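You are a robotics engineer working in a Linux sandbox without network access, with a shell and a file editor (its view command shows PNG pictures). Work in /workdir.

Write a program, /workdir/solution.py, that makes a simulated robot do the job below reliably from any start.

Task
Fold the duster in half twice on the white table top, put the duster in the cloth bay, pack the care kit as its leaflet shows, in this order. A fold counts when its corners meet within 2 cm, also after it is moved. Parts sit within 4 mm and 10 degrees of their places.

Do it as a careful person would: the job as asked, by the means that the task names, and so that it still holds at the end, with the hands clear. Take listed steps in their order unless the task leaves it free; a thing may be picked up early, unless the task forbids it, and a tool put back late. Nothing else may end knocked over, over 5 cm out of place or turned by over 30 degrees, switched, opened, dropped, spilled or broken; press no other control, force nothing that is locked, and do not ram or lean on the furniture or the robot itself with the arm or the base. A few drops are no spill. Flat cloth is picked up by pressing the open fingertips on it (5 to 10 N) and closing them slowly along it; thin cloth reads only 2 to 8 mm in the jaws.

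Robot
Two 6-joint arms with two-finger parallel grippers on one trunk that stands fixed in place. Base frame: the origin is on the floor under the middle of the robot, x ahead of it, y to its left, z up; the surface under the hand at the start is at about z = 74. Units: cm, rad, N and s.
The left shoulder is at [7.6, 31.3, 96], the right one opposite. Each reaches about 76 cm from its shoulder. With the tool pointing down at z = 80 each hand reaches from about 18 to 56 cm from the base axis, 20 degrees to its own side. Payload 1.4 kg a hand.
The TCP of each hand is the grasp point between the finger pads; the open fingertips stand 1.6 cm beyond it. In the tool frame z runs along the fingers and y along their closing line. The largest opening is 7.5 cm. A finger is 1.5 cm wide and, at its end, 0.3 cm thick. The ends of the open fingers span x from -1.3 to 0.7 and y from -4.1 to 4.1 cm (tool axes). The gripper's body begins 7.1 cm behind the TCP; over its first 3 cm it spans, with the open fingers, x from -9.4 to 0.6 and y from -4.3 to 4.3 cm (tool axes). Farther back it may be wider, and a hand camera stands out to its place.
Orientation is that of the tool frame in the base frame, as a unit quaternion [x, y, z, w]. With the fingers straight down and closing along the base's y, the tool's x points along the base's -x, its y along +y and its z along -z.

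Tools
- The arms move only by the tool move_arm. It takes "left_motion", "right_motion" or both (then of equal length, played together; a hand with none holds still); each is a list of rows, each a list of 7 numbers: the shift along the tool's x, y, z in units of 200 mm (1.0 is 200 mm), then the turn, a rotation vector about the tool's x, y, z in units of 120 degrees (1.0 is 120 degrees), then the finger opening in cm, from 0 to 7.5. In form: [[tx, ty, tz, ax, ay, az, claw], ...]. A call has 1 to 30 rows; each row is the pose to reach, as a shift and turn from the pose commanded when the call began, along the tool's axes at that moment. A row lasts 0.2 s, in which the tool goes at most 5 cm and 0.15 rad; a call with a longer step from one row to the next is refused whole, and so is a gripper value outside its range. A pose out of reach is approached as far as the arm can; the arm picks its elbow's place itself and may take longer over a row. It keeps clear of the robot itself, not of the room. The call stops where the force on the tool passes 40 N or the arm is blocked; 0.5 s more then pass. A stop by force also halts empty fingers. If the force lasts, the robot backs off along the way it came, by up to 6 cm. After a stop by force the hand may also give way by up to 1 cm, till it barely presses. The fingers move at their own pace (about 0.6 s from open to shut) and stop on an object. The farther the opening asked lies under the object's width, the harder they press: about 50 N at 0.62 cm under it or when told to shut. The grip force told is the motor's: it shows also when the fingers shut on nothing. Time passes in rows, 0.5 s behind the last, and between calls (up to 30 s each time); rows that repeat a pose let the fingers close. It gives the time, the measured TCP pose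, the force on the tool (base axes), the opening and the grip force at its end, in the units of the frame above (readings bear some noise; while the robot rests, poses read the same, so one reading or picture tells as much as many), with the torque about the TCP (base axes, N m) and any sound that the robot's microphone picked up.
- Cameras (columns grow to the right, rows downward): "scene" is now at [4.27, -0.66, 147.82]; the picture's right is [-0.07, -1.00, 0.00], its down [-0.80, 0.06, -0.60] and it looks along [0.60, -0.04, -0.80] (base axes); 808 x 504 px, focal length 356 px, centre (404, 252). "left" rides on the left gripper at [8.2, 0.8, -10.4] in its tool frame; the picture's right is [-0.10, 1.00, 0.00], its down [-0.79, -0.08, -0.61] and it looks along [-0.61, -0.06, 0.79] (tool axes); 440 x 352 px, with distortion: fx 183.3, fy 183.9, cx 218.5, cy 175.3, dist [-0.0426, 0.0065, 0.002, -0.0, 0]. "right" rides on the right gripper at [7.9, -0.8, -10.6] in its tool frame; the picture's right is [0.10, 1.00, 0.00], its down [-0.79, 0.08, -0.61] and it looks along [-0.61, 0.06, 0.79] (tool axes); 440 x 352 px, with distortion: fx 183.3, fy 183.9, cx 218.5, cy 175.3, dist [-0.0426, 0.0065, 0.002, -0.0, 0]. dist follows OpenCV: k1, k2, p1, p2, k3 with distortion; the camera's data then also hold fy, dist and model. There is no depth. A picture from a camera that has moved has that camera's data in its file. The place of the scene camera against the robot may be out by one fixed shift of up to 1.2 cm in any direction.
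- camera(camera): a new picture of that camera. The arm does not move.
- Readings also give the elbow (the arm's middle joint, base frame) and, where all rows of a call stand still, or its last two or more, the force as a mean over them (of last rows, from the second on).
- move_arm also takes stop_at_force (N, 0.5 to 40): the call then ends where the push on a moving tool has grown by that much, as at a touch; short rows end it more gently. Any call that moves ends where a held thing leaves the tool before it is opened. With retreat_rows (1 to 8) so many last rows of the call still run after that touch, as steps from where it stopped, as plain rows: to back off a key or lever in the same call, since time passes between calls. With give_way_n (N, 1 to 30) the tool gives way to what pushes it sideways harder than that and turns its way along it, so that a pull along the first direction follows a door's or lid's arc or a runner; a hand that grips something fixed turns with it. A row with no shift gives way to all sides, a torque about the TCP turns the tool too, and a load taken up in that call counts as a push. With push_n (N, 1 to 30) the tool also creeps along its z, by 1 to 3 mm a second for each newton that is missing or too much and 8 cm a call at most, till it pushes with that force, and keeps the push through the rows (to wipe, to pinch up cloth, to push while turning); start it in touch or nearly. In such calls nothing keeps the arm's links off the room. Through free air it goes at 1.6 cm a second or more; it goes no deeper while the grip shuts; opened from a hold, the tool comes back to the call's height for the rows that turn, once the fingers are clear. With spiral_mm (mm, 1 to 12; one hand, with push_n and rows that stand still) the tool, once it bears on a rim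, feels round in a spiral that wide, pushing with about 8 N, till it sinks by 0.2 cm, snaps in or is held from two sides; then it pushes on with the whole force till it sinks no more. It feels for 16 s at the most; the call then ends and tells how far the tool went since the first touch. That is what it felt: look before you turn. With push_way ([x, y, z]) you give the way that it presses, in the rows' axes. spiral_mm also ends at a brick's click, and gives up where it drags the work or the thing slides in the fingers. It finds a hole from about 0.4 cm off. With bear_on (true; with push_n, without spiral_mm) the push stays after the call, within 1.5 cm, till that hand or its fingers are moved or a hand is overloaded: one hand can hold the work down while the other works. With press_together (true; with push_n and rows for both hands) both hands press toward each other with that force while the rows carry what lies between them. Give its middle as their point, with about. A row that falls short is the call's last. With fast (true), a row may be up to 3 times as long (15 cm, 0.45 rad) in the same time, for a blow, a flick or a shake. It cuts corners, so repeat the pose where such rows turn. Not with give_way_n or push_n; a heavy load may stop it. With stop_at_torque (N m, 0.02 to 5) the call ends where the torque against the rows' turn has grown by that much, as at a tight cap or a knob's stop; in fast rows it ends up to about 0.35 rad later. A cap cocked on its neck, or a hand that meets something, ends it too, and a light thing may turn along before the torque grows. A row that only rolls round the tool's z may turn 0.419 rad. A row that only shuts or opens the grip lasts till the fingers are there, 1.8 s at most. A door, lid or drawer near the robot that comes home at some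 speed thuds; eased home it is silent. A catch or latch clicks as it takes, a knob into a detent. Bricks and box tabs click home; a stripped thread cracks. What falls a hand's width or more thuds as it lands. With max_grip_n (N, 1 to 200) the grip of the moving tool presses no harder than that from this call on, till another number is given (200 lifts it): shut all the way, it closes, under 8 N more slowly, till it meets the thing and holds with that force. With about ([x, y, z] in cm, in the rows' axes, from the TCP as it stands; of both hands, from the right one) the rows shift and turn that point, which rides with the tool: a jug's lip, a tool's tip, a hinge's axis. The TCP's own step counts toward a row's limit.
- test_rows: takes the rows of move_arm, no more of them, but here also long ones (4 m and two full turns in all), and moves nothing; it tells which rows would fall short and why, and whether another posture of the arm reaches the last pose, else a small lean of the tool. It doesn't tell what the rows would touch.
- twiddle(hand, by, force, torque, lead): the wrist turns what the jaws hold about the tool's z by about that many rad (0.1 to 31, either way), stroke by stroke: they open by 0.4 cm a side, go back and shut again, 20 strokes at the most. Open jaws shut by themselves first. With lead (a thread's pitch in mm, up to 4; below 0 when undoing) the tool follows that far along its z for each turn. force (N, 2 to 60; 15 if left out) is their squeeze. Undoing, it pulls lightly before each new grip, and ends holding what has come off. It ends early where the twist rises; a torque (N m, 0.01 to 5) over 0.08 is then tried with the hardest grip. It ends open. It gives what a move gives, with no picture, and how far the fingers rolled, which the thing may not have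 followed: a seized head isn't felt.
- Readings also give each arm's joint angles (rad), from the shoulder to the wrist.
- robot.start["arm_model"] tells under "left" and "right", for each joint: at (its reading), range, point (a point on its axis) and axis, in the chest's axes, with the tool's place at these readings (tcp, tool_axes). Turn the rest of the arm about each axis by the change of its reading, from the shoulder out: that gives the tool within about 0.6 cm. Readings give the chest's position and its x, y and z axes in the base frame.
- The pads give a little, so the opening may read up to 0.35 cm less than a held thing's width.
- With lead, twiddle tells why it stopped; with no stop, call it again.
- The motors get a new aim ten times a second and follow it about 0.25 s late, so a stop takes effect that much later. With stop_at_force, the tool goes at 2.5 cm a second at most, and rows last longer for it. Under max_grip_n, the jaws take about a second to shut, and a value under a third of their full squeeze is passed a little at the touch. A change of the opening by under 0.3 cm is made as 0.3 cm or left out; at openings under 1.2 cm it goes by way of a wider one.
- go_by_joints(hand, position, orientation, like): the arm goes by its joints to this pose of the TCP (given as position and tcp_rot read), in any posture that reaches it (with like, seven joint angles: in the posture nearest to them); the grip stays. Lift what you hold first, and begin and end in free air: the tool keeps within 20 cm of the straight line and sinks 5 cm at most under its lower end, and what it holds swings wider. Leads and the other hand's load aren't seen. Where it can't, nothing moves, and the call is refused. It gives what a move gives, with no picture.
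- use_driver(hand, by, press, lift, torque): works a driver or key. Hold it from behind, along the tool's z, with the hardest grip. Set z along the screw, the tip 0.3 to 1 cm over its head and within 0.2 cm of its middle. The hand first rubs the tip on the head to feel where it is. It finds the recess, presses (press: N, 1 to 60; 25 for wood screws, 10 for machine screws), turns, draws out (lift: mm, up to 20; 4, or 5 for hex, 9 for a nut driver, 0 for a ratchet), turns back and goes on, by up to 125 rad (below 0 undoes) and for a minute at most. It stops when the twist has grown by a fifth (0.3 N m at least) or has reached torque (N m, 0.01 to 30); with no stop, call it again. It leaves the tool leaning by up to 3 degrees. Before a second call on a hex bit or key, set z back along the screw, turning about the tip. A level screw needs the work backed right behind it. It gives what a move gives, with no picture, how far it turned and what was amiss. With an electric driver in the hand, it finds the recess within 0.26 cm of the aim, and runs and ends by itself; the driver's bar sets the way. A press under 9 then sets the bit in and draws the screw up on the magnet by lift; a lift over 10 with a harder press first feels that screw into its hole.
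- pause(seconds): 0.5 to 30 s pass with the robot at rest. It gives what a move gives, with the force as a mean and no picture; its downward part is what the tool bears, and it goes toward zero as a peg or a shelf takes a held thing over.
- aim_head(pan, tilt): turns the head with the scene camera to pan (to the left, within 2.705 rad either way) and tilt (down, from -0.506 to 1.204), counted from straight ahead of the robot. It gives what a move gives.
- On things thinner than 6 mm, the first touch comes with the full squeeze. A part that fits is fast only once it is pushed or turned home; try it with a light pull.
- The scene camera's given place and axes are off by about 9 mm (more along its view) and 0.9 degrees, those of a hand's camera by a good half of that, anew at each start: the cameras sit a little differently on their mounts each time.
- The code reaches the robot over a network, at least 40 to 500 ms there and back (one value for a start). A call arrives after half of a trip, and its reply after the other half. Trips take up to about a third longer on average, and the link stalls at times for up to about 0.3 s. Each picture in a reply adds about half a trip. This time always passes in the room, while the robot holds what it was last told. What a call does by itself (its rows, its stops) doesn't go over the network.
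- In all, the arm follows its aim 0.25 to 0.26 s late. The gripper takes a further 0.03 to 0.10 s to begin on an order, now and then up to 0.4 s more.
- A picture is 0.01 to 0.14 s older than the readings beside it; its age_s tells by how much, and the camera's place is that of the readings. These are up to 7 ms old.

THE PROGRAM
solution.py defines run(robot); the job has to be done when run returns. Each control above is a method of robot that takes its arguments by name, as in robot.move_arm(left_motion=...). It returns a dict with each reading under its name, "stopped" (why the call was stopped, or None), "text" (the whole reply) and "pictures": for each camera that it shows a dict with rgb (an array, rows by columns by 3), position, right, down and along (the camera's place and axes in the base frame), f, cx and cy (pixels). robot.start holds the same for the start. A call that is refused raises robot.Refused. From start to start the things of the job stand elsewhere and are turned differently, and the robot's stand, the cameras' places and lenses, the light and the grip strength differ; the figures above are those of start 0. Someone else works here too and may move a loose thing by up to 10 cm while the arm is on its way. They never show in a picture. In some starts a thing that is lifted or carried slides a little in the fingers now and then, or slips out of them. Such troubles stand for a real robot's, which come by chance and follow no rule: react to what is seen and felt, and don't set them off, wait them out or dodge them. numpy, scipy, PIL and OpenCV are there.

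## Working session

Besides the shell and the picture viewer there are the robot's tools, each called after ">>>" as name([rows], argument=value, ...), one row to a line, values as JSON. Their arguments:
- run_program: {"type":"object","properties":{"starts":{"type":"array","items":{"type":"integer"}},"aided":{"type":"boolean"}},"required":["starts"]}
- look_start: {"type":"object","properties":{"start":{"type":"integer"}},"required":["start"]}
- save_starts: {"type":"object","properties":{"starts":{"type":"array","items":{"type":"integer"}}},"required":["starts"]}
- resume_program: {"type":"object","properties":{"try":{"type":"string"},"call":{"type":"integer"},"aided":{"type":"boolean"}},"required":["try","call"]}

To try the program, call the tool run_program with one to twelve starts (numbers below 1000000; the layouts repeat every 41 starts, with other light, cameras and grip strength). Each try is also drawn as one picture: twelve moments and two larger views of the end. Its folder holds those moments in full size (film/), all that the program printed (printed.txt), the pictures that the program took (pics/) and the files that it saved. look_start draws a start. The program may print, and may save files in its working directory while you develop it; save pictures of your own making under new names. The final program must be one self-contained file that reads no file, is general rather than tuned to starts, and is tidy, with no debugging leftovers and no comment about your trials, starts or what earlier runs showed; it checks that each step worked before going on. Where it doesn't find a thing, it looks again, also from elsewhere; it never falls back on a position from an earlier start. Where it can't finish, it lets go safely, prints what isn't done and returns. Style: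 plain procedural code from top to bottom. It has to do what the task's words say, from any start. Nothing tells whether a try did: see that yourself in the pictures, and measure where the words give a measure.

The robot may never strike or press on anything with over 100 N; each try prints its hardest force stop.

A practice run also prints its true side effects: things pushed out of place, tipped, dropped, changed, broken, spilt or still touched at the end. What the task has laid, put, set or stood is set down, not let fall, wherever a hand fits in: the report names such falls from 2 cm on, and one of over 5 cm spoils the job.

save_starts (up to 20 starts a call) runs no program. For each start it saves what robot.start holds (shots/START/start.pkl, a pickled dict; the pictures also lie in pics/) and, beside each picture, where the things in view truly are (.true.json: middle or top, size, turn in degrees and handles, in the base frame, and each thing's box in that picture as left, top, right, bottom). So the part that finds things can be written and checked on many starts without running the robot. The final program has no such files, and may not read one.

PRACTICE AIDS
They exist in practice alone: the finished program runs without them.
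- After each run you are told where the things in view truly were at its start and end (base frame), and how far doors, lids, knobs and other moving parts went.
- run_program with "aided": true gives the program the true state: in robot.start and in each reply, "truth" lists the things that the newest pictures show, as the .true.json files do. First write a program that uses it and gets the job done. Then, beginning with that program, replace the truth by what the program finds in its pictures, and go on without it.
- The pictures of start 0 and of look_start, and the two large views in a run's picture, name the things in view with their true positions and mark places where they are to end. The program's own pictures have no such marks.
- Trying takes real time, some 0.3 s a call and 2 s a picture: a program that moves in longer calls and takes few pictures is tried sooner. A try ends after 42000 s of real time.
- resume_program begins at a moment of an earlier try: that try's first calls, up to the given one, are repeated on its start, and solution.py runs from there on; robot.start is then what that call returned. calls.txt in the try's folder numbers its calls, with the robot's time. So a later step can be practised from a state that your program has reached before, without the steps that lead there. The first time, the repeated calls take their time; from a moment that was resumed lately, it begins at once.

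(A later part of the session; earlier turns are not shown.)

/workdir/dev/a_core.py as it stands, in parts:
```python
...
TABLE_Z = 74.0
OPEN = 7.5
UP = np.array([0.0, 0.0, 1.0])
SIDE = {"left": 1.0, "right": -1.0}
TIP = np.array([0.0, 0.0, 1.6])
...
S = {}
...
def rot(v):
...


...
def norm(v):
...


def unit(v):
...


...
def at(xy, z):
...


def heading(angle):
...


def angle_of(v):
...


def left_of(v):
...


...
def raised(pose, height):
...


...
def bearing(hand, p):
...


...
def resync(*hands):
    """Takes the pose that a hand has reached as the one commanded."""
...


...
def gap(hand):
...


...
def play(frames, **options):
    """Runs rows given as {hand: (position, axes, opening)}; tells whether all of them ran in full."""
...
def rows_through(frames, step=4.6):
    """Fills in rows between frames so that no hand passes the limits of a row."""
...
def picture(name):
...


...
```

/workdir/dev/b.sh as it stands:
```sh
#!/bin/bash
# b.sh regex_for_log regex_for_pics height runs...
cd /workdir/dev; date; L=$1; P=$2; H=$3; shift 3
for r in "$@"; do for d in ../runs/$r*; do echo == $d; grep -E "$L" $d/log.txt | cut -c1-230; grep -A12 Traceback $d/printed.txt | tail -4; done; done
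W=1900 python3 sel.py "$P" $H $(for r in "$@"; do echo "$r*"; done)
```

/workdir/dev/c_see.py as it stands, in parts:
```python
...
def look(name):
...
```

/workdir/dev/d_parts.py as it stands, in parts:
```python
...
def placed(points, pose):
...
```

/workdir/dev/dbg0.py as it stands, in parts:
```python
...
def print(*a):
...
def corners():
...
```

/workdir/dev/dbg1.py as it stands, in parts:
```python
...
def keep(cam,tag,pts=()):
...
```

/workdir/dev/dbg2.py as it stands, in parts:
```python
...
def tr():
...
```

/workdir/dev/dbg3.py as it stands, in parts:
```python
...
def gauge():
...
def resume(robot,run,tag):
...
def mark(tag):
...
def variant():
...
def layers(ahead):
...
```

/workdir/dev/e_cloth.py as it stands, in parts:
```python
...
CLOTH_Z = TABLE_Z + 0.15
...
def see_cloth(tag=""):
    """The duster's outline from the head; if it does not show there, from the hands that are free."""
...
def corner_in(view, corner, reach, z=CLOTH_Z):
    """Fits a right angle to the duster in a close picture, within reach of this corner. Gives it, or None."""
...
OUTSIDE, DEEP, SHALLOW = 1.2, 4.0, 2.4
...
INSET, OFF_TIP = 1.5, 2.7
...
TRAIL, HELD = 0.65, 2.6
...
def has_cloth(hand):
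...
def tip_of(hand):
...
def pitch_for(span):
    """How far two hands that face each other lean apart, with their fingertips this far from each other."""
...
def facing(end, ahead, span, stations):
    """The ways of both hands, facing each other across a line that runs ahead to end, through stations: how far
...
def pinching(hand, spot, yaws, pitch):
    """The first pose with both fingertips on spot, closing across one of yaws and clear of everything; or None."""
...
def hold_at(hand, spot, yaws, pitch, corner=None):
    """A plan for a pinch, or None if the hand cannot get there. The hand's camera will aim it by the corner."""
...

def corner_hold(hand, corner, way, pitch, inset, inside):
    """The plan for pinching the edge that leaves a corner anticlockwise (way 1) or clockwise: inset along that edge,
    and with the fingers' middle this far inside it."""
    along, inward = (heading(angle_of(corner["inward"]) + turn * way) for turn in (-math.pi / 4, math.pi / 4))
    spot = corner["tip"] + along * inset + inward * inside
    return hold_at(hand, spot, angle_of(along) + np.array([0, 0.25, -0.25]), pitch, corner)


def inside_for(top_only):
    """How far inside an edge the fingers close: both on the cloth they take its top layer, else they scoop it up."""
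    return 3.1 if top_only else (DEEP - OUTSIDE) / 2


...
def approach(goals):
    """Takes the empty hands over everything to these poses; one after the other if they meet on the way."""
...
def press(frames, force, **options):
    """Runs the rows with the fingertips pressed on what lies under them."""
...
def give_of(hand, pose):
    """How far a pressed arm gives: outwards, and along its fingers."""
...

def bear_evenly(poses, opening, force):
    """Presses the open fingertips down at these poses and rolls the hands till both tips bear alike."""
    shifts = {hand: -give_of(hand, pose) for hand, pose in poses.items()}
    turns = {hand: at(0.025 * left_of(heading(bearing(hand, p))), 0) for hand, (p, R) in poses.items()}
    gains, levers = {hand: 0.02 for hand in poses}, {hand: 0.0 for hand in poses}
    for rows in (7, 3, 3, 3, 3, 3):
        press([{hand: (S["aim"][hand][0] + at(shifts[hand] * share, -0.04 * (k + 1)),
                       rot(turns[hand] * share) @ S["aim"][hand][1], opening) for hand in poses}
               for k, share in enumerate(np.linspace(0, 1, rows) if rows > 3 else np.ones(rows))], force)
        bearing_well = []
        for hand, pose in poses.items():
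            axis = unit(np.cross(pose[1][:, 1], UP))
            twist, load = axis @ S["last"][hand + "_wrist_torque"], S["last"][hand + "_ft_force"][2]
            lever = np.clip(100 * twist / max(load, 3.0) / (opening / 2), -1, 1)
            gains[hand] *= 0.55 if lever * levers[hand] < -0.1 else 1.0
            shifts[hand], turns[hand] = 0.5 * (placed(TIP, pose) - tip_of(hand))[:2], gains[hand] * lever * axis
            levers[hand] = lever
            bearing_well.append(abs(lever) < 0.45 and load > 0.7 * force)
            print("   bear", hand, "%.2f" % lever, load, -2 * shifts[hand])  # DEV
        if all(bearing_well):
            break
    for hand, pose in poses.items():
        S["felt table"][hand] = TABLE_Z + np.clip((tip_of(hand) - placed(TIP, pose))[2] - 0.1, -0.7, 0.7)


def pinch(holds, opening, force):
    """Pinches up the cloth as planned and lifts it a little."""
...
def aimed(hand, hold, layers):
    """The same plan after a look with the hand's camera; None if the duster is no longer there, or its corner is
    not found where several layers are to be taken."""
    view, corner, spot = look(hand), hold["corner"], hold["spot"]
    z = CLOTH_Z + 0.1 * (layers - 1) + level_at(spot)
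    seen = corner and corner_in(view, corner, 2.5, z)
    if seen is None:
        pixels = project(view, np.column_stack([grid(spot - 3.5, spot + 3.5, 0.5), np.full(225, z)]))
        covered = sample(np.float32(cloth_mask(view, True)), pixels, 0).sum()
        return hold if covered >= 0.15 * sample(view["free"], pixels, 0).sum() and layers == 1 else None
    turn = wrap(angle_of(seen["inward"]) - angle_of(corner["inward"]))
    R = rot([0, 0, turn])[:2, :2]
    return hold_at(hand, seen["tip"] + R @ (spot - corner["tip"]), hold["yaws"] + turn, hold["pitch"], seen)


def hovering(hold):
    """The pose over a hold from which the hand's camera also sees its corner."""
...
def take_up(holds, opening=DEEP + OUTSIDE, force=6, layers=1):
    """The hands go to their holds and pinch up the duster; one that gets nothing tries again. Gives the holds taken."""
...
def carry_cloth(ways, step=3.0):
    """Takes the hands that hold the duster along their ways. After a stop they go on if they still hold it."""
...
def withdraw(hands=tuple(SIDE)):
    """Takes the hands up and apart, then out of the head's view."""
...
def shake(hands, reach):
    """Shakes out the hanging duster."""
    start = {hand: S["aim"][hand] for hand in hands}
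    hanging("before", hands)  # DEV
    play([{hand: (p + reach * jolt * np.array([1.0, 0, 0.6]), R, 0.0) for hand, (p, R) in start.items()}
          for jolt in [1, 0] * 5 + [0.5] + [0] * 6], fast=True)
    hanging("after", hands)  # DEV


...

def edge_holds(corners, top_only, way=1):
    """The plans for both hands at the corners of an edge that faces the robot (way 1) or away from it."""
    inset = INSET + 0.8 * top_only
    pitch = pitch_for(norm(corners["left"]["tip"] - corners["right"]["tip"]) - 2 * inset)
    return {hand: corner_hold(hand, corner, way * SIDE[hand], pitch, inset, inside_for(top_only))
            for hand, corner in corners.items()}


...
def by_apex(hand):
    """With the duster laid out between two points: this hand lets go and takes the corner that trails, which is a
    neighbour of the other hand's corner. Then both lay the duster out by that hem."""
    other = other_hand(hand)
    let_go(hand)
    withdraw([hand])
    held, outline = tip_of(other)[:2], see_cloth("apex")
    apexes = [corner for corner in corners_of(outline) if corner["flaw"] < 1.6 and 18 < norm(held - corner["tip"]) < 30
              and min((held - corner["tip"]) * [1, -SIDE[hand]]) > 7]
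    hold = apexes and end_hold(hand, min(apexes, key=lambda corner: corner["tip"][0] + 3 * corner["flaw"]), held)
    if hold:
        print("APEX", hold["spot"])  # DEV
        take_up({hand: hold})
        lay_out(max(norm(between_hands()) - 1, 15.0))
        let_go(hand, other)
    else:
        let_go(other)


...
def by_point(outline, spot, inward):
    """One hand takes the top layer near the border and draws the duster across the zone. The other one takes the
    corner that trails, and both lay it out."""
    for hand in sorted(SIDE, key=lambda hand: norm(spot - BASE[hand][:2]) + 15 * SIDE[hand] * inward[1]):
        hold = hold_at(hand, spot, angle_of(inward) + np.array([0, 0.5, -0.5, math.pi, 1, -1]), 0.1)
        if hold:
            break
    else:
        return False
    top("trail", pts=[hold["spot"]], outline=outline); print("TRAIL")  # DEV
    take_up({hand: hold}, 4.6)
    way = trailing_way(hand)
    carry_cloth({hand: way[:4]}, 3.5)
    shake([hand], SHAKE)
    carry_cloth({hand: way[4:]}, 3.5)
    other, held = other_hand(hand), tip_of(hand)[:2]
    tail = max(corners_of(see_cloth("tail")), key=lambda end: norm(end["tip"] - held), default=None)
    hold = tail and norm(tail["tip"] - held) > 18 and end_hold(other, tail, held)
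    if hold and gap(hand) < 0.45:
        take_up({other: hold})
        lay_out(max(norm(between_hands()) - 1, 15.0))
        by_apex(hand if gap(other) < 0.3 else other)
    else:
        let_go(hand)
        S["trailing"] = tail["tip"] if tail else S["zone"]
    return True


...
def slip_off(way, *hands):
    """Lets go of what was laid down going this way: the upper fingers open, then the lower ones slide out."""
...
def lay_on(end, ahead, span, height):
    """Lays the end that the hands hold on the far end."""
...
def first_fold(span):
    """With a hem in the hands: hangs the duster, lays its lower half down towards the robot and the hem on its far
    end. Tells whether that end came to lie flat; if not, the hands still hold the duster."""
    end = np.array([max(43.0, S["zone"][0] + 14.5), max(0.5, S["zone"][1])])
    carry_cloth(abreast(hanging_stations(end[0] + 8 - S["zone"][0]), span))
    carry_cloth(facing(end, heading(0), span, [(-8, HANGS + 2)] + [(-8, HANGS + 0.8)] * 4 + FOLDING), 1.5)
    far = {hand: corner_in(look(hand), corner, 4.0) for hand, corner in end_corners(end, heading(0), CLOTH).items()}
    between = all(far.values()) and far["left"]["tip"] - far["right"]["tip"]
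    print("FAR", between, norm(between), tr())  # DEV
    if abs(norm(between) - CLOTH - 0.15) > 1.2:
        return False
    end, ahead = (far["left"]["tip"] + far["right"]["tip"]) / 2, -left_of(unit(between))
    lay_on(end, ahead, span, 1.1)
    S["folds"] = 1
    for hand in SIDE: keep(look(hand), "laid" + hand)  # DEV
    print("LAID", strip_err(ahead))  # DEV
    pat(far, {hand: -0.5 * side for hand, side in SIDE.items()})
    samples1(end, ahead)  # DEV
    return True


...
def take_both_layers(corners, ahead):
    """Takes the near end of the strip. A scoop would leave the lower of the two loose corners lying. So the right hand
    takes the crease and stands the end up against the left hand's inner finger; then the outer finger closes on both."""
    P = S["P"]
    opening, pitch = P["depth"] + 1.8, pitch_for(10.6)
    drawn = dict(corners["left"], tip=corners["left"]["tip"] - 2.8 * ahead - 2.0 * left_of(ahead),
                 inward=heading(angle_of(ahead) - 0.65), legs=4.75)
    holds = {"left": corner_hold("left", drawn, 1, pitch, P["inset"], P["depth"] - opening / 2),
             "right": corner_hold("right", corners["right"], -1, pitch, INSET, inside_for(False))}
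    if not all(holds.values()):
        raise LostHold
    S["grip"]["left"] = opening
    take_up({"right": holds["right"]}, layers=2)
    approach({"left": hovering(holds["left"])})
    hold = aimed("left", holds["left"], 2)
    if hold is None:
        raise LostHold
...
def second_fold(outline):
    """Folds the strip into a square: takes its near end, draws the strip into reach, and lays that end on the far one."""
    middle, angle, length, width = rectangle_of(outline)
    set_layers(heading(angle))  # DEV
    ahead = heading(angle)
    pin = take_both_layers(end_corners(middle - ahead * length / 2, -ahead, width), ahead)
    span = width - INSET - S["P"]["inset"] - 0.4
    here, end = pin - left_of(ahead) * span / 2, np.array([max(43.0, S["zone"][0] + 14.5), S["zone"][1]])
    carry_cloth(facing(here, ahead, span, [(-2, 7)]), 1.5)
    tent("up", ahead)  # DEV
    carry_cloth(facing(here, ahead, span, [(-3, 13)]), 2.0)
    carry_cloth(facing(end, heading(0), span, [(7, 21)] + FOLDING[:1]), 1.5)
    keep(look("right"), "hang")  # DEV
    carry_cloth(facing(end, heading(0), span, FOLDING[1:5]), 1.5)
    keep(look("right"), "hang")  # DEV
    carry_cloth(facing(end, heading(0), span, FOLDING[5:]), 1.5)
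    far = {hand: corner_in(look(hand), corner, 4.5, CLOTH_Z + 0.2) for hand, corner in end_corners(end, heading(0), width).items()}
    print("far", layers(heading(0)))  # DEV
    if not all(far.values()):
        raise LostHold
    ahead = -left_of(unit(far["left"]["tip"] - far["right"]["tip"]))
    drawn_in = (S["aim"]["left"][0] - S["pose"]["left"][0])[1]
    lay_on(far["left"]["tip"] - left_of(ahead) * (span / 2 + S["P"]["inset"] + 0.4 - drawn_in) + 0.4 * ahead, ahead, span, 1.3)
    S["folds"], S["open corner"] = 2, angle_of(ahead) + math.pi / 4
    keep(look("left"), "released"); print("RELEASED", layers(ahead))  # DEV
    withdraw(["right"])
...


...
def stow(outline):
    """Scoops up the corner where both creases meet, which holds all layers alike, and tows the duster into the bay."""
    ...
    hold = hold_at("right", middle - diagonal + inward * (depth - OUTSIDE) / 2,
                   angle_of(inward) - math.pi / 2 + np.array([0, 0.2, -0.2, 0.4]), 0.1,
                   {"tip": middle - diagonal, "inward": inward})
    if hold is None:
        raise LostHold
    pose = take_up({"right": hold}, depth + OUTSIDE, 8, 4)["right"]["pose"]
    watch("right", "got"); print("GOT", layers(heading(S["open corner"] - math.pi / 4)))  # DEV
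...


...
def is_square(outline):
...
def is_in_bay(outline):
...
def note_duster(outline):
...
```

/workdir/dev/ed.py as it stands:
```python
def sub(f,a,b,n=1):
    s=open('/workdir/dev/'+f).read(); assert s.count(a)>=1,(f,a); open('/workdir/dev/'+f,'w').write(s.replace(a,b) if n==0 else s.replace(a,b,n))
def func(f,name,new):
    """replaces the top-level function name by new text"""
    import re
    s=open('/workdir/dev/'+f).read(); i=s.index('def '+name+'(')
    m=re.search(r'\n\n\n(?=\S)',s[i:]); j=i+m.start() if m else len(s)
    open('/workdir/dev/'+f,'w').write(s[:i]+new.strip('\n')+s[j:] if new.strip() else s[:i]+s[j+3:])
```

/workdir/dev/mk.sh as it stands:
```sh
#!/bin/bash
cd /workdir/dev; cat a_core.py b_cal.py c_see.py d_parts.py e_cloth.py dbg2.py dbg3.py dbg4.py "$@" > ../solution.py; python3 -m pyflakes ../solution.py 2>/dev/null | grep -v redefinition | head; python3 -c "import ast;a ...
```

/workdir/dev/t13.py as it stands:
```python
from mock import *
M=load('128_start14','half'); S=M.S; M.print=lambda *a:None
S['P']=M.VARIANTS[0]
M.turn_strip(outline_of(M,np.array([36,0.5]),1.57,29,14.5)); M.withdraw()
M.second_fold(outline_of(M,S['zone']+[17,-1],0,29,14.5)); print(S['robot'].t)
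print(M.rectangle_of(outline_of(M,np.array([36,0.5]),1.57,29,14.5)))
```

View /tmp/m.png

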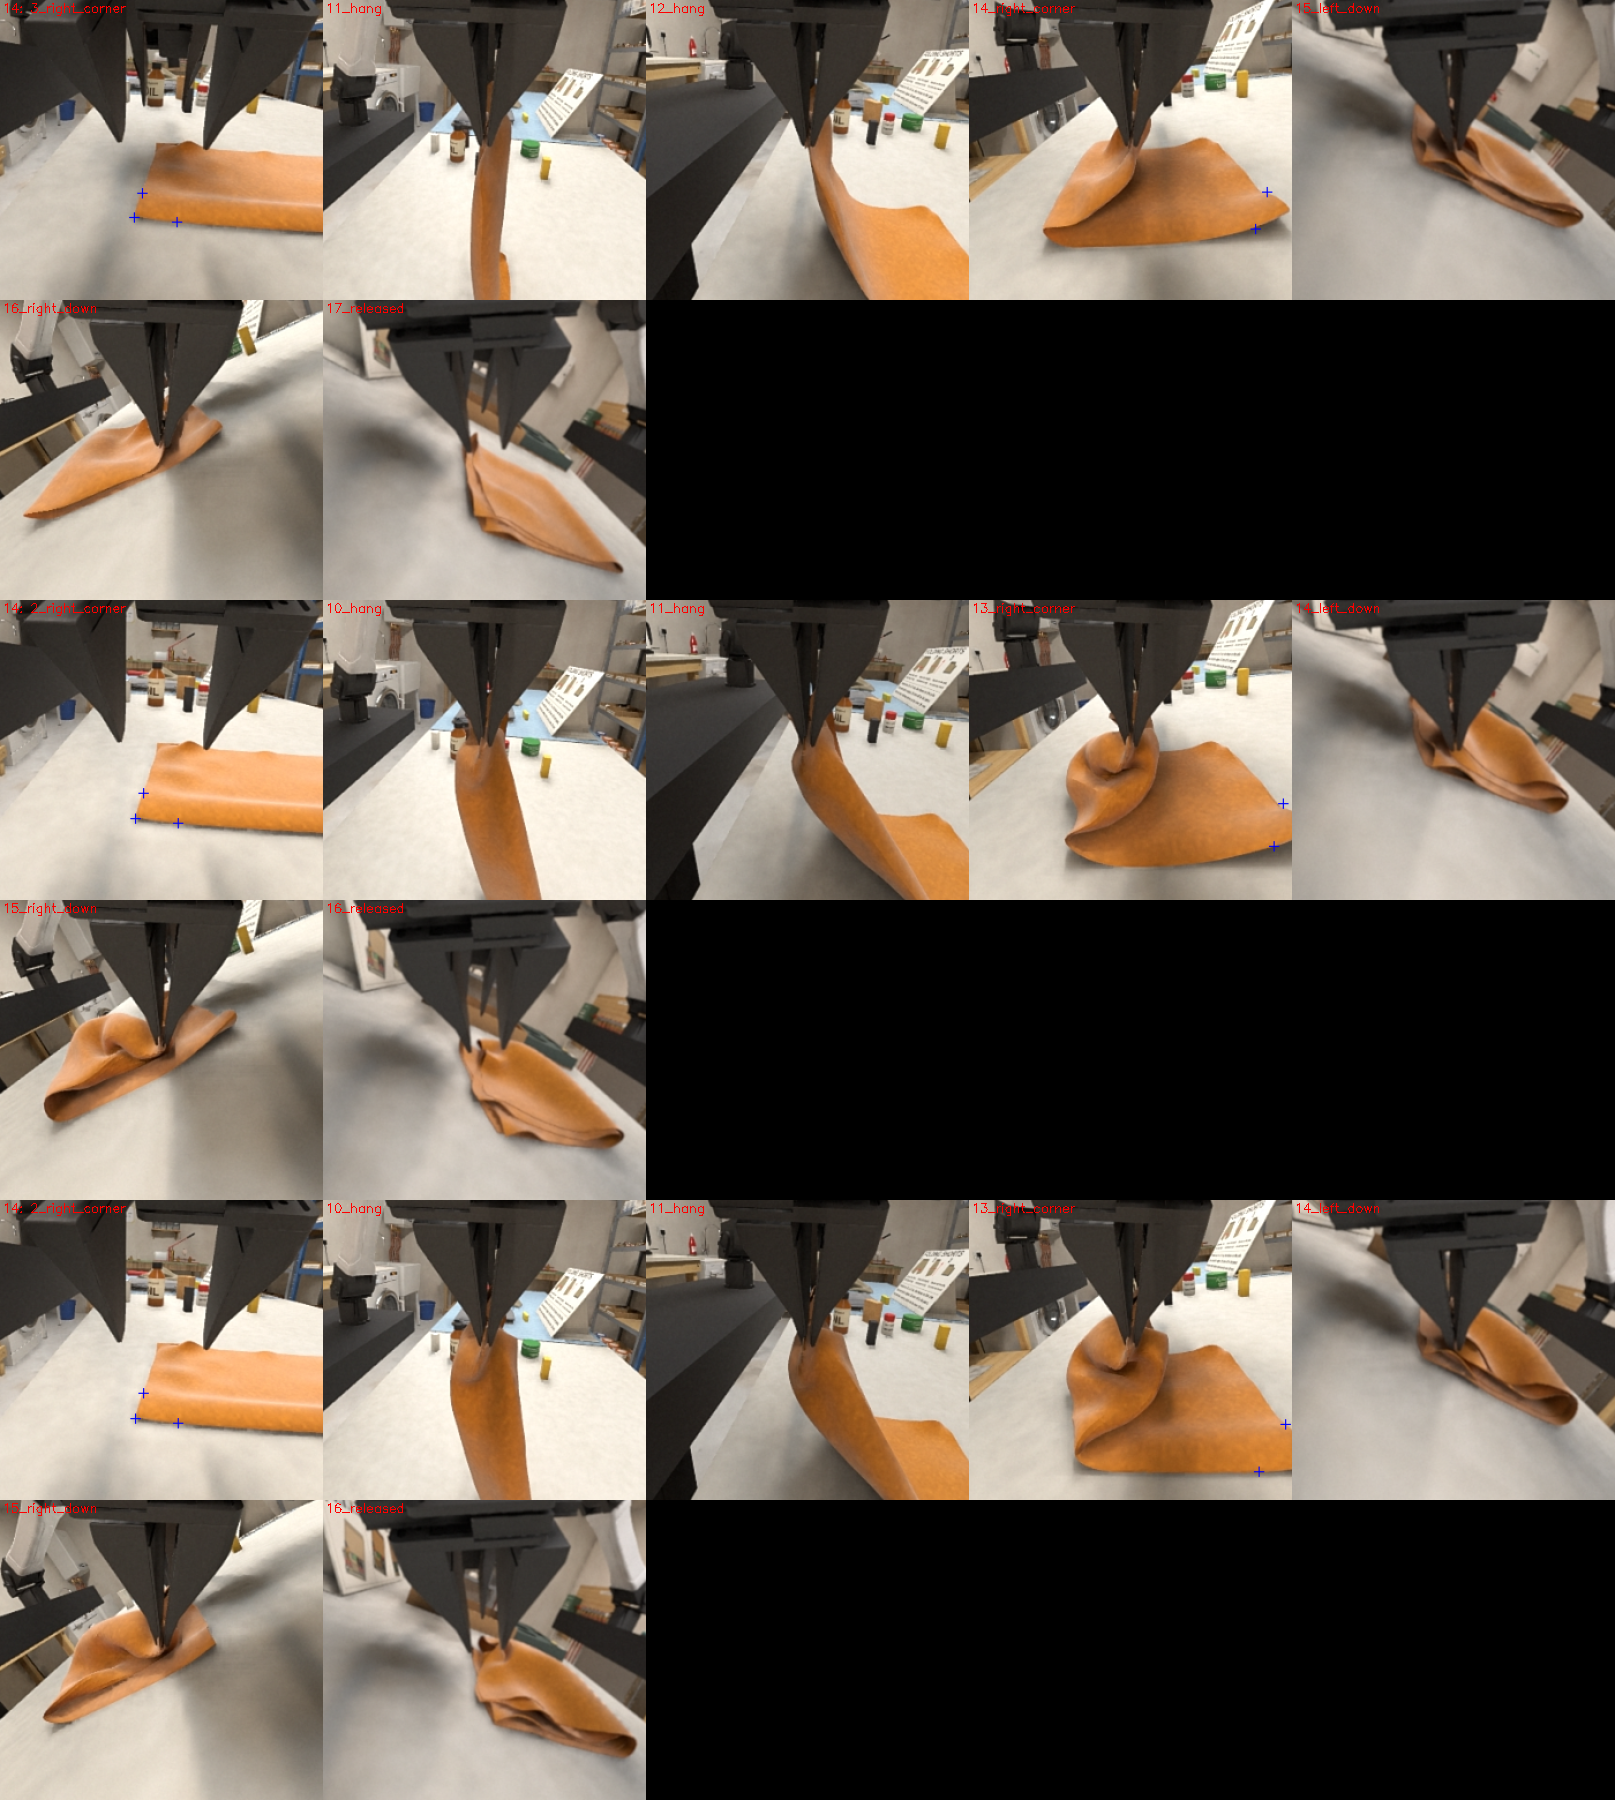

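```bash
cd /workdir/dev; cat > /tmp/e.py <<'E'
from ed import *
f='e_cloth.py'
func(f,'hold_at','''def hold_at(hand, spot, yaws, pitch, opening=DEEP + OUTSIDE, corner=None, still=(0, 0), pose=None):
    """A plan for a pinch, or None if the hand cannot get there. The hand's camera will aim it by the corner. The
    finger on the side that still points to keeps its place while they close."""
    pose = pinching(hand, spot, yaws, pitch)
    return pose and {"pose": pose, "spot": spot, "yaws": np.array(yaws), "pitch": pitch, "opening": opening,
                     "corner": corner, "still": np.array(still)}
''')
func(f,'corner_hold','''def corner_hold(hand, corner, way, pitch, inset, depth, outside=OUTSIDE):
    """The plan for pinching the edge that leaves a corner anticlockwise (way 1) or clockwise: inset along that edge,
    with one fingertip at this depth inside it and the other one outside."""
    along, inward = (heading(angle_of(corner["inward"]) + turn * way) for turn in (-math.pi / 4, math.pi / 4))
    return hold_at(hand, corner["tip"] + along * inset + inward * (depth - outside) / 2,
                   angle_of(along) + np.array([0, 0.25, -0.25]), pitch, depth + outside, corner, inward * (outside > 0))
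''')
func(f,'inside_for','')
func(f,'bear_evenly','''def bear_evenly(poses, force):
    """Presses the open fingertips down at these poses and rolls the hands till both tips bear alike."""
    shifts = {hand: -give_of(hand, pose) for hand, pose in poses.items()}
    turns = {hand: at(0.025 * left_of(heading(bearing(hand, p))), 0) for hand, (p, R) in poses.items()}
    gains, levers = {hand: 0.02 for hand in poses}, {hand: 0.0 for hand in poses}
    for rows in (7, 3, 3, 3, 3, 3):
        press([{hand: (S["aim"][hand][0] + at(shifts[hand] * share, -0.04 * (k + 1)),
                       rot(turns[hand] * share) @ S["aim"][hand][1], S["grip"][hand]) for hand in poses}
               for k, share in enumerate(np.linspace(0, 1, rows) if rows > 3 else np.ones(rows))], force)
        bearing_well = []
        for hand, pose in poses.items():
            axis = unit(np.cross(pose[1][:, 1], UP))
            twist, load = axis @ S["last"][hand + "_wrist_torque"], S["last"][hand + "_ft_force"][2]
            lever = np.clip(100 * twist / max(load, 3.0) / (S["grip"][hand] / 2), -1, 1)
            gains[hand] *= 0.55 if lever * levers[hand] < -0.1 else 1.0
            shifts[hand], turns[hand] = 0.5 * (placed(TIP, pose) - tip_of(hand))[:2], gains[hand] * lever * axis
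            levers[hand] = lever
            bearing_well.append(abs(lever) < 0.45 and load > 0.7 * force)
            print("   bear", hand, "%.2f" % lever, load, -2 * shifts[hand])  # DEV
        if all(bearing_well):
            break
    for hand, pose in poses.items():
        S["felt table"][hand] = TABLE_Z + np.clip((tip_of(hand) - placed(TIP, pose))[2] - 0.1, -0.7, 0.7)
''')
func(f,'pinch','''def pinch(holds, force):
    """Pinches up the cloth as planned and lifts it a little."""
    poses, openings = ({hand: hold[key] for hand, hold in holds.items()} for key in ("pose", "opening"))
    if not play(rows_through([{hand: (*raised(pose, up), openings[hand]) for hand, pose in poses.items()}
                              for up in (3.0, 1.2, 0.8)], 3.0)):
        raise LostHold
    behind = {hand: np.clip(S["aim"][hand][0] - S["pose"][hand][0], -0.8, 0.8) for hand in poses}
    play([{hand: (p + behind[hand] * [1, 1, 0.5] + UP * 0.5, R, openings[hand]) for hand, (p, R) in poses.items()}] * 2)
    bear_evenly(poses, force)
    down = {hand: tip_of(hand) - placed(TIP, pose) for hand, pose in poses.items()}  # DEV
    for _ in range(3):
        openings = {hand: min(openings[hand], gap(hand)) * (gap(hand) > 0.5) for hand in poses}
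        shares = [*np.linspace(0, 1, round(max(openings.values()) / 0.4) + 1), 1]
        if press([{hand: (S["aim"][hand][0] + at(holds[hand]["still"] * 0.35 * share * opening, -0.04 * (k + 1)),
                          S["aim"][hand][1], float(opening * (1 - share))) for hand, opening in openings.items()}
                  for k, share in enumerate(shares)], force):
            break
    S["grip"].update({hand: 0.0 for hand in poses})
    got = {hand: tip_of(hand) - placed(TIP, pose) for hand, pose in poses.items()}  # DEV
    play(rows_through([{hand: (*raised(S["aim"][hand], 4.0), 0.0) for hand in poses}] * 2, 2.0))
    resync(*poses)
    picture(list(poses)[0])  # DEV
    for hand in poses: print("   pinch", hand, placed(TIP, poses[hand])[:2], "open %.1f" % holds[hand]["opening"], "down", down[hand], "got", got[hand], "gap", gap(hand), near_corner3(tip_of(hand)))  # DEV
''')
sub(f,'''    return hold_at(hand, seen["tip"] + R @ (spot - corner["tip"]), hold["yaws"] + turn, hold["pitch"], seen)''',
'''    return hold_at(hand, seen["tip"] + R @ (spot - corner["tip"]), hold["yaws"] + turn, hold["pitch"], hold["opening"],
                   seen, R @ hold["still"])''')
sub(f,', still=(0, 0), pose=None):',', still=(0, 0)):')
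func(f,'take_up','''def take_up(holds, force=6, layers=1):
    """The hands go to their holds and pinch up the duster; one that gets nothing tries again, reaching farther in.
    Gives the holds taken."""
    S["grip"].update({hand: hold["opening"] for hand, hold in holds.items()})
    approach({hand: hovering(hold) for hand, hold in holds.items()})
    hands = list(holds)
    for _ in range(3):
        holds = dict(holds, **{hand: aimed(hand, holds[hand], layers) for hand in hands})
        if not all(holds.values()):
            break
        pinch({hand: holds[hand] for hand in hands}, force)
        hands = [hand for hand in holds if not has_cloth(hand)]
        if not hands:
            return holds
        for hand in hands:
            holds[hand] = dict(holds[hand], opening=min(OPEN, holds[hand]["opening"] + 0.8),
                               spot=holds[hand]["spot"] + 0.4 * holds[hand]["still"], still=0.5 * holds[hand]["still"])
        play([{hand: (*hovering(holds[hand]), holds[hand]["opening"]) for hand in hands}] * 3)
    raise LostHold
''')
func(f,'edge_holds','''def edge_holds(corners, top_only, way=1):
    """The plans for both hands at the corners of an edge that faces the robot (way 1) or away from it. With both
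    fingertips on the cloth they take only its top layer."""
    inset, reach = (INSET + 0.8, (5.7, -0.5)) if top_only else (INSET, (S.get("scoop", SHALLOW), OUTSIDE))
    pitch = pitch_for(norm(corners["left"]["tip"] - corners["right"]["tip"]) - 2 * inset)
    return {hand: corner_hold(hand, corner, way * SIDE[hand], pitch, inset, *reach) for hand, corner in corners.items()}
''')
sub(f,'''math.pi, 1, -1]), 0.1)''','''math.pi, 1, -1]), 0.1, 4.6)''')
sub(f,'''take_up({hand: hold}, 4.6)''','''take_up({hand: hold})''')
sub(f,'''np.array([0, 0.2, -0.2, 0.4]), 0.1,
                   {"tip"''','''np.array([0, 0.2, -0.2, 0.4]), 0.1, depth + OUTSIDE,
                   {"tip"''')
sub(f,'''take_up({"right": hold}, depth + OUTSIDE, 8, 4)''','''take_up({"right": hold}, 8, 4)''')
sub(f,'''corner_hold("left", drawn, 1, pitch, P["inset"], P["depth"] - opening / 2)''','''corner_hold("left", drawn, 1, pitch, P["inset"], P["depth"], 1.8)''')
sub(f,'''pitch, INSET, inside_for(False))}''','''pitch, *P["crease"])}''')
sub(f,'''pitch_for(10.6)''','''pitch_for(11.2)''')
sub(f,'''- 2.8 * ahead - 2.0 * left_of(ahead),''','''- 2.0 * ahead - 2.0 * left_of(ahead),''')
func(f,'lay_on','''def lay_on(far, span, height, held, inset=None):
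    """Lays the end that the hands hold, this far from its edge, on the far corners. With an inset the left hand comes
    down that far from its corner; else the hands share what is left of the span."""
    ahead = -left_of(unit(far["left"]["tip"] - far["right"]["tip"]))
    for stations in ([(held + 3.0, height + 2.0, TRAIL)] * 2, [(held + 0.8, height + 0.5, TRAIL)] + [(held, height, TRAIL)] * 2):
        ends = {hand: corner["tip"] + (S["aim"][hand][0] - S["pose"][hand][0])[:2] * [0, 1] for hand, corner in far.items()}
        end = (ends["left"] + ends["right"]) / 2 if inset is None else ends["left"] - left_of(ahead) * (span / 2 + inset)
        carry_cloth(facing(end, ahead, span, stations), 1.2)
        if len(stations) == 2:
            far = {hand: corner_in(look(hand), dict(corner, legs=4.75), 1.5, CLOTH_Z + 0.2) or corner for hand, corner in far.items()}
    for hand in SIDE: keep(look(hand), "down"); print("DOWN", hand, "tip-far", (tip_of(hand)[:2] - far[hand]["tip"]) @ np.array([ahead, left_of(ahead)]).T, tr() and [(np.array(c) + at(gauge(), 0) - tip_of(hand)).round(1).tolist() for c in tr()[0] if norm(c - tip_of(hand)) < 7])  # DEV
    slip_off(ahead, *SIDE)
    return far, ahead
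''')
sub(f,'''    end, ahead = (far["left"]["tip"] + far["right"]["tip"]) / 2, -left_of(unit(between))
    lay_on(end, ahead, span, 1.1)
''','''    far, ahead = lay_on(far, span, 1.1, HELD)
''')
sub(f,'''    ahead = -left_of(unit(far["left"]["tip"] - far["right"]["tip"]))
    drawn_in = (S["aim"]["left"][0] - S["pose"]["left"][0])[1]
    lay_on(far["left"]["tip"] - left_of(ahead) * (span / 2 + S["P"]["inset"] + 0.4 - drawn_in) + 0.4 * ahead, ahead, span, 1.3)
''','''    far, ahead = lay_on(far, span, 1.3, 3.0, 0.6)
''')
sub(f,'''span = width - INSET - S["P"]["inset"] - 0.4''','''span = width - 2.0''')
sub(f,'''corner_in(look(hand), corner, 4.5, CLOTH_Z + 0.2) for hand''','''corner_in(look(hand), corner, 4.5, CLOTH_Z + 0.45 - 0.25 * SIDE[hand])
           for hand''')
sub(f,'''p + reach * jolt * np.array([1.0, 0, 0.6])''','''p + reach * jolt * np.array([1.0, 0, 0.5])''')
E
PYTHONPATH=. python3 /tmp/e.py
cat >> dbg4.py <<'E'

def near_corner3(p):
    if not tr(): return
    E = np.array(tr()[0]) + at(gauge(), 0) - p; i = int(np.linalg.norm(E, axis=1).argmin()); return i, E[i].round(1).tolist()
E
cat > w2.py <<'E'

VARIANTS = [dict(depth=3.5, inset=2.2, tilt=0.12, yaw=0.15, K=(6.5, 5.8, 7.2), crease=(0.6, 3.0)), dict(depth=3.5, inset=2.2, tilt=0.0, yaw=0.0, K=(7.0, 6.0, 6.5), crease=(0.9, 2.4))]
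def run(robot):
    resume(robot, '129_start14', 'turned'); resync('left', 'right')
    outline = see_cloth('loop')
    S['P'] = VARIANTS[variant() % len(VARIANTS)]; print(S['P'])
    try:
        second_fold(outline); withdraw(); outline = see_cloth('loop'); is_square(outline); note_duster(outline); mark('square')
        stow(outline); withdraw(); outline = see_cloth('loop'); print('INBAY', is_in_bay(outline), layers(heading(S['open corner'] - math.pi / 4)))
    except LostHold:
        print('LOST')
E
./mk.sh w2.py; python3 t13.py; rm -rf /tmp/variant; mkdir -p /tmp/variant
```

```text
101.80000000000003
(array([36. ,  0.5]), -1.5715926119608303, 29.0, 14.50000286102295)
```

>>> resume_program(try="129_start14", call=285, aided=true)

```text
start 14: the program ran to its end; ended at 485 s after 41 calls; force stops 0; side effects: none; picture: runs/136_start14/film.png
truly, at the start (base frame, cm): duster middle [35.6, 2.2, 76.0], its own corners [[30.9, 1.5, 74.1], [37.1, -7.0, 74.1], [29.6, -0.6, 76.0], [33.2, 14.6, 74.1]], 22% lying open; white table top top [51.0, -2.0, 74.0], turned -90.0 degrees; cloth bay top [44.5, -34.5, 74.4], turned -90.0 degrees; worktop oil bottle middle [31.4, 37.7, 79.6], turned 133.0 degrees; green beeswax tin middle [48.7, 27.4, 76.3], turned -168.0 degrees; touch up pot middle [45.0, 39.6, 76.9], turned 2.0 degrees; cork block middle [34.3, 27.7, 77.7], turned 118.0 degrees; brown filler stick middle [22.6, 14.2, 77.0], turned 57.0 degrees; white filler stick middle [23.5, 41.7, 77.0], turned 75.0 degrees; black filler stick middle [34.0, 18.7, 77.0], turned 141.0 degrees; yellow filler stick middle [56.1, 31.6, 77.0], turned -2.0 degrees; care kit caddy middle [38.1, -34.5, 75.7], turned -90.0 degrees
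truly, at the end (base frame, cm): duster middle [41.3, -1.1, 74.2], its own corners [[56.2, 2.5, 74.4], [56.6, 2.6, 74.3], [28.5, 8.7, 74.5], [29.5, 8.3, 74.6]], 51% lying open; white table top top [51.0, -2.0, 74.0], turned -90.0 degrees; cloth bay top [44.5, -34.5, 74.4], turned -90.0 degrees; worktop oil bottle middle [31.4, 37.7, 79.6], turned 133.0 degrees; green beeswax tin middle [53.8, 44.8, 76.3], turned -147.0 degrees; touch up pot middle [45.0, 39.6, 76.9], turned 2.0 degrees; cork block middle [42.3, 49.0, 77.7], turned 118.0 degrees; brown filler stick middle [32.4, 47.2, 77.0], turned 122.0 degrees; white filler stick middle [23.5, 41.7, 77.0], turned 75.0 degrees; black filler stick middle [38.5, 30.8, 77.0], turned -178.0 degrees; yellow filler stick middle [56.1, 31.6, 77.0], turned -2.0 degrees; care kit caddy middle [38.1, -34.5, 75.7], turned -90.0 degrees; folded shorts middle [36.0, 78.8, 76.4], turned -89.0 degrees; folded shorts middle [35.4, 77.9, 74.8], turned -91.0 degrees
```

>>> resume_program(try="129_start14", call=285, aided=true)

```text
start 14: the program ran to its end; ended at 489 s after 42 calls; force stops 0; side effects: none; picture: runs/137_start14/film.png
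truly, at the start (base frame, cm): duster middle [35.6, 2.2, 76.0], its own corners [[30.9, 1.5, 74.1], [37.1, -7.0, 74.1], [29.6, -0.6, 76.0], [33.2, 14.6, 74.1]], 22% lying open; white table top top [51.0, -2.0, 74.0], turned -90.0 degrees; cloth bay top [44.5, -34.5, 74.4], turned -90.0 degrees; worktop oil bottle middle [31.4, 37.7, 79.6], turned 133.0 degrees; green beeswax tin middle [48.7, 27.4, 76.3], turned -168.0 degrees; touch up pot middle [45.0, 39.6, 76.9], turned 2.0 degrees; cork block middle [34.3, 27.7, 77.7], turned 118.0 degrees; brown filler stick middle [22.6, 14.2, 77.0], turned 57.0 degrees; white filler stick middle [23.5, 41.7, 77.0], turned 75.0 degrees; black filler stick middle [34.0, 18.7, 77.0], turned 141.0 degrees; yellow filler stick middle [56.1, 31.6, 77.0], turned -2.0 degrees; care kit caddy middle [38.1, -34.5, 75.7], turned -90.0 degrees
truly, at the end (base frame, cm): duster middle [41.3, -1.1, 74.2], its own corners [[56.2, 2.5, 74.4], [56.6, 2.6, 74.3], [28.5, 8.7, 74.5], [29.5, 8.4, 74.6]], 51% lying open; white table top top [51.0, -2.0, 74.0], turned -90.0 degrees; cloth bay top [44.5, -34.5, 74.4], turned -90.0 degrees; worktop oil bottle middle [31.4, 37.7, 79.6], turned 133.0 degrees; green beeswax tin middle [53.8, 44.8, 76.3], turned -147.0 degrees; touch up pot middle [45.0, 39.6, 76.9], turned 2.0 degrees; cork block middle [42.3, 49.0, 77.7], turned 118.0 degrees; brown filler stick middle [32.4, 47.2, 77.0], turned 122.0 degrees; white filler stick middle [23.5, 41.7, 77.0], turned 75.0 degrees; black filler stick middle [38.5, 30.8, 77.0], turned -178.0 degrees; yellow filler stick middle [56.1, 31.6, 77.0], turned -2.0 degrees; care kit caddy middle [38.1, -34.5, 75.7], turned -90.0 degrees; folded shorts middle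 [36.0, 78.8, 76.4], turned -89.0 degrees; folded shorts middle [35.4, 77.9, 74.8], turned -91.0 degrees
```

```bash
cd /workdir/dev; ./b.sh 'depth|TENT|corner left|pinch|far \(|DOWN|RELEASED|PATTED|PLAY|LOST|GOT|WALL|INBAY' 'tent(raised|up|Rup)|hang|_corner|down|released|patfree|Tloop|got|wall' 190 136 137
```

```text
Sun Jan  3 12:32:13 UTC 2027
== ../runs/136_start14
 434.4 {'depth': 3.5, 'inset': 2.2, 'tilt': 0.12, 'yaw': 0.15, 'K': (6.5, 5.8, 7.2), 'crease': (0.6, 3.0)}
 455.9    pinch right [26.79 -4.77] open 4.2 down [-0.24 -0.4  -0.35] got [ 1.09 -0.28 -0.36] gap 0.0 (3, [1.5, 13.9, -2.6])
 467.2    pinch right [26.98 -4.77] open 5.0 down [-0.22 -0.59 -0.4 ] got [ 0.49 -0.78 -0.4 ] gap 0.0 (3, [2.6, 15.2, -2.0])
 483.3    pinch right [27.17 -4.82] open 5.8 down [-0.21 -0.47 -0.36] got [ 0.08 -0.06 -0.39] gap 0.0 (3, [2.4, 14.0, -2.5])
 484.6 LOST
== ../runs/137_start14
 434.4 {'depth': 3.5, 'inset': 2.2, 'tilt': 0.0, 'yaw': 0.0, 'K': (7.0, 6.0, 6.5), 'crease': (0.9, 2.4)}
 455.6    pinch right [26.48 -4.5 ] open 3.6 down [-0.27 -0.42 -0.36] got [ 0.83 -0.18 -0.36] gap 0.04 (3, [2.1, 13.6, -2.5])
 476.8    pinch right [26.76 -4.3 ] open 4.4 down [-0.22 -0.43 -0.36] got [ 0.47 -0.02 -0.36] gap 0.0 (3, [2.3, 13.5, -2.5])
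 487.4    pinch right [26.86 -4.35] open 5.2 down [-0.28 -0.56 -0.37] got [ 0.04 -0.63 -0.38] gap 0.0 (3, [3.2, 14.5, -2.1])
 488.8 LOST
```

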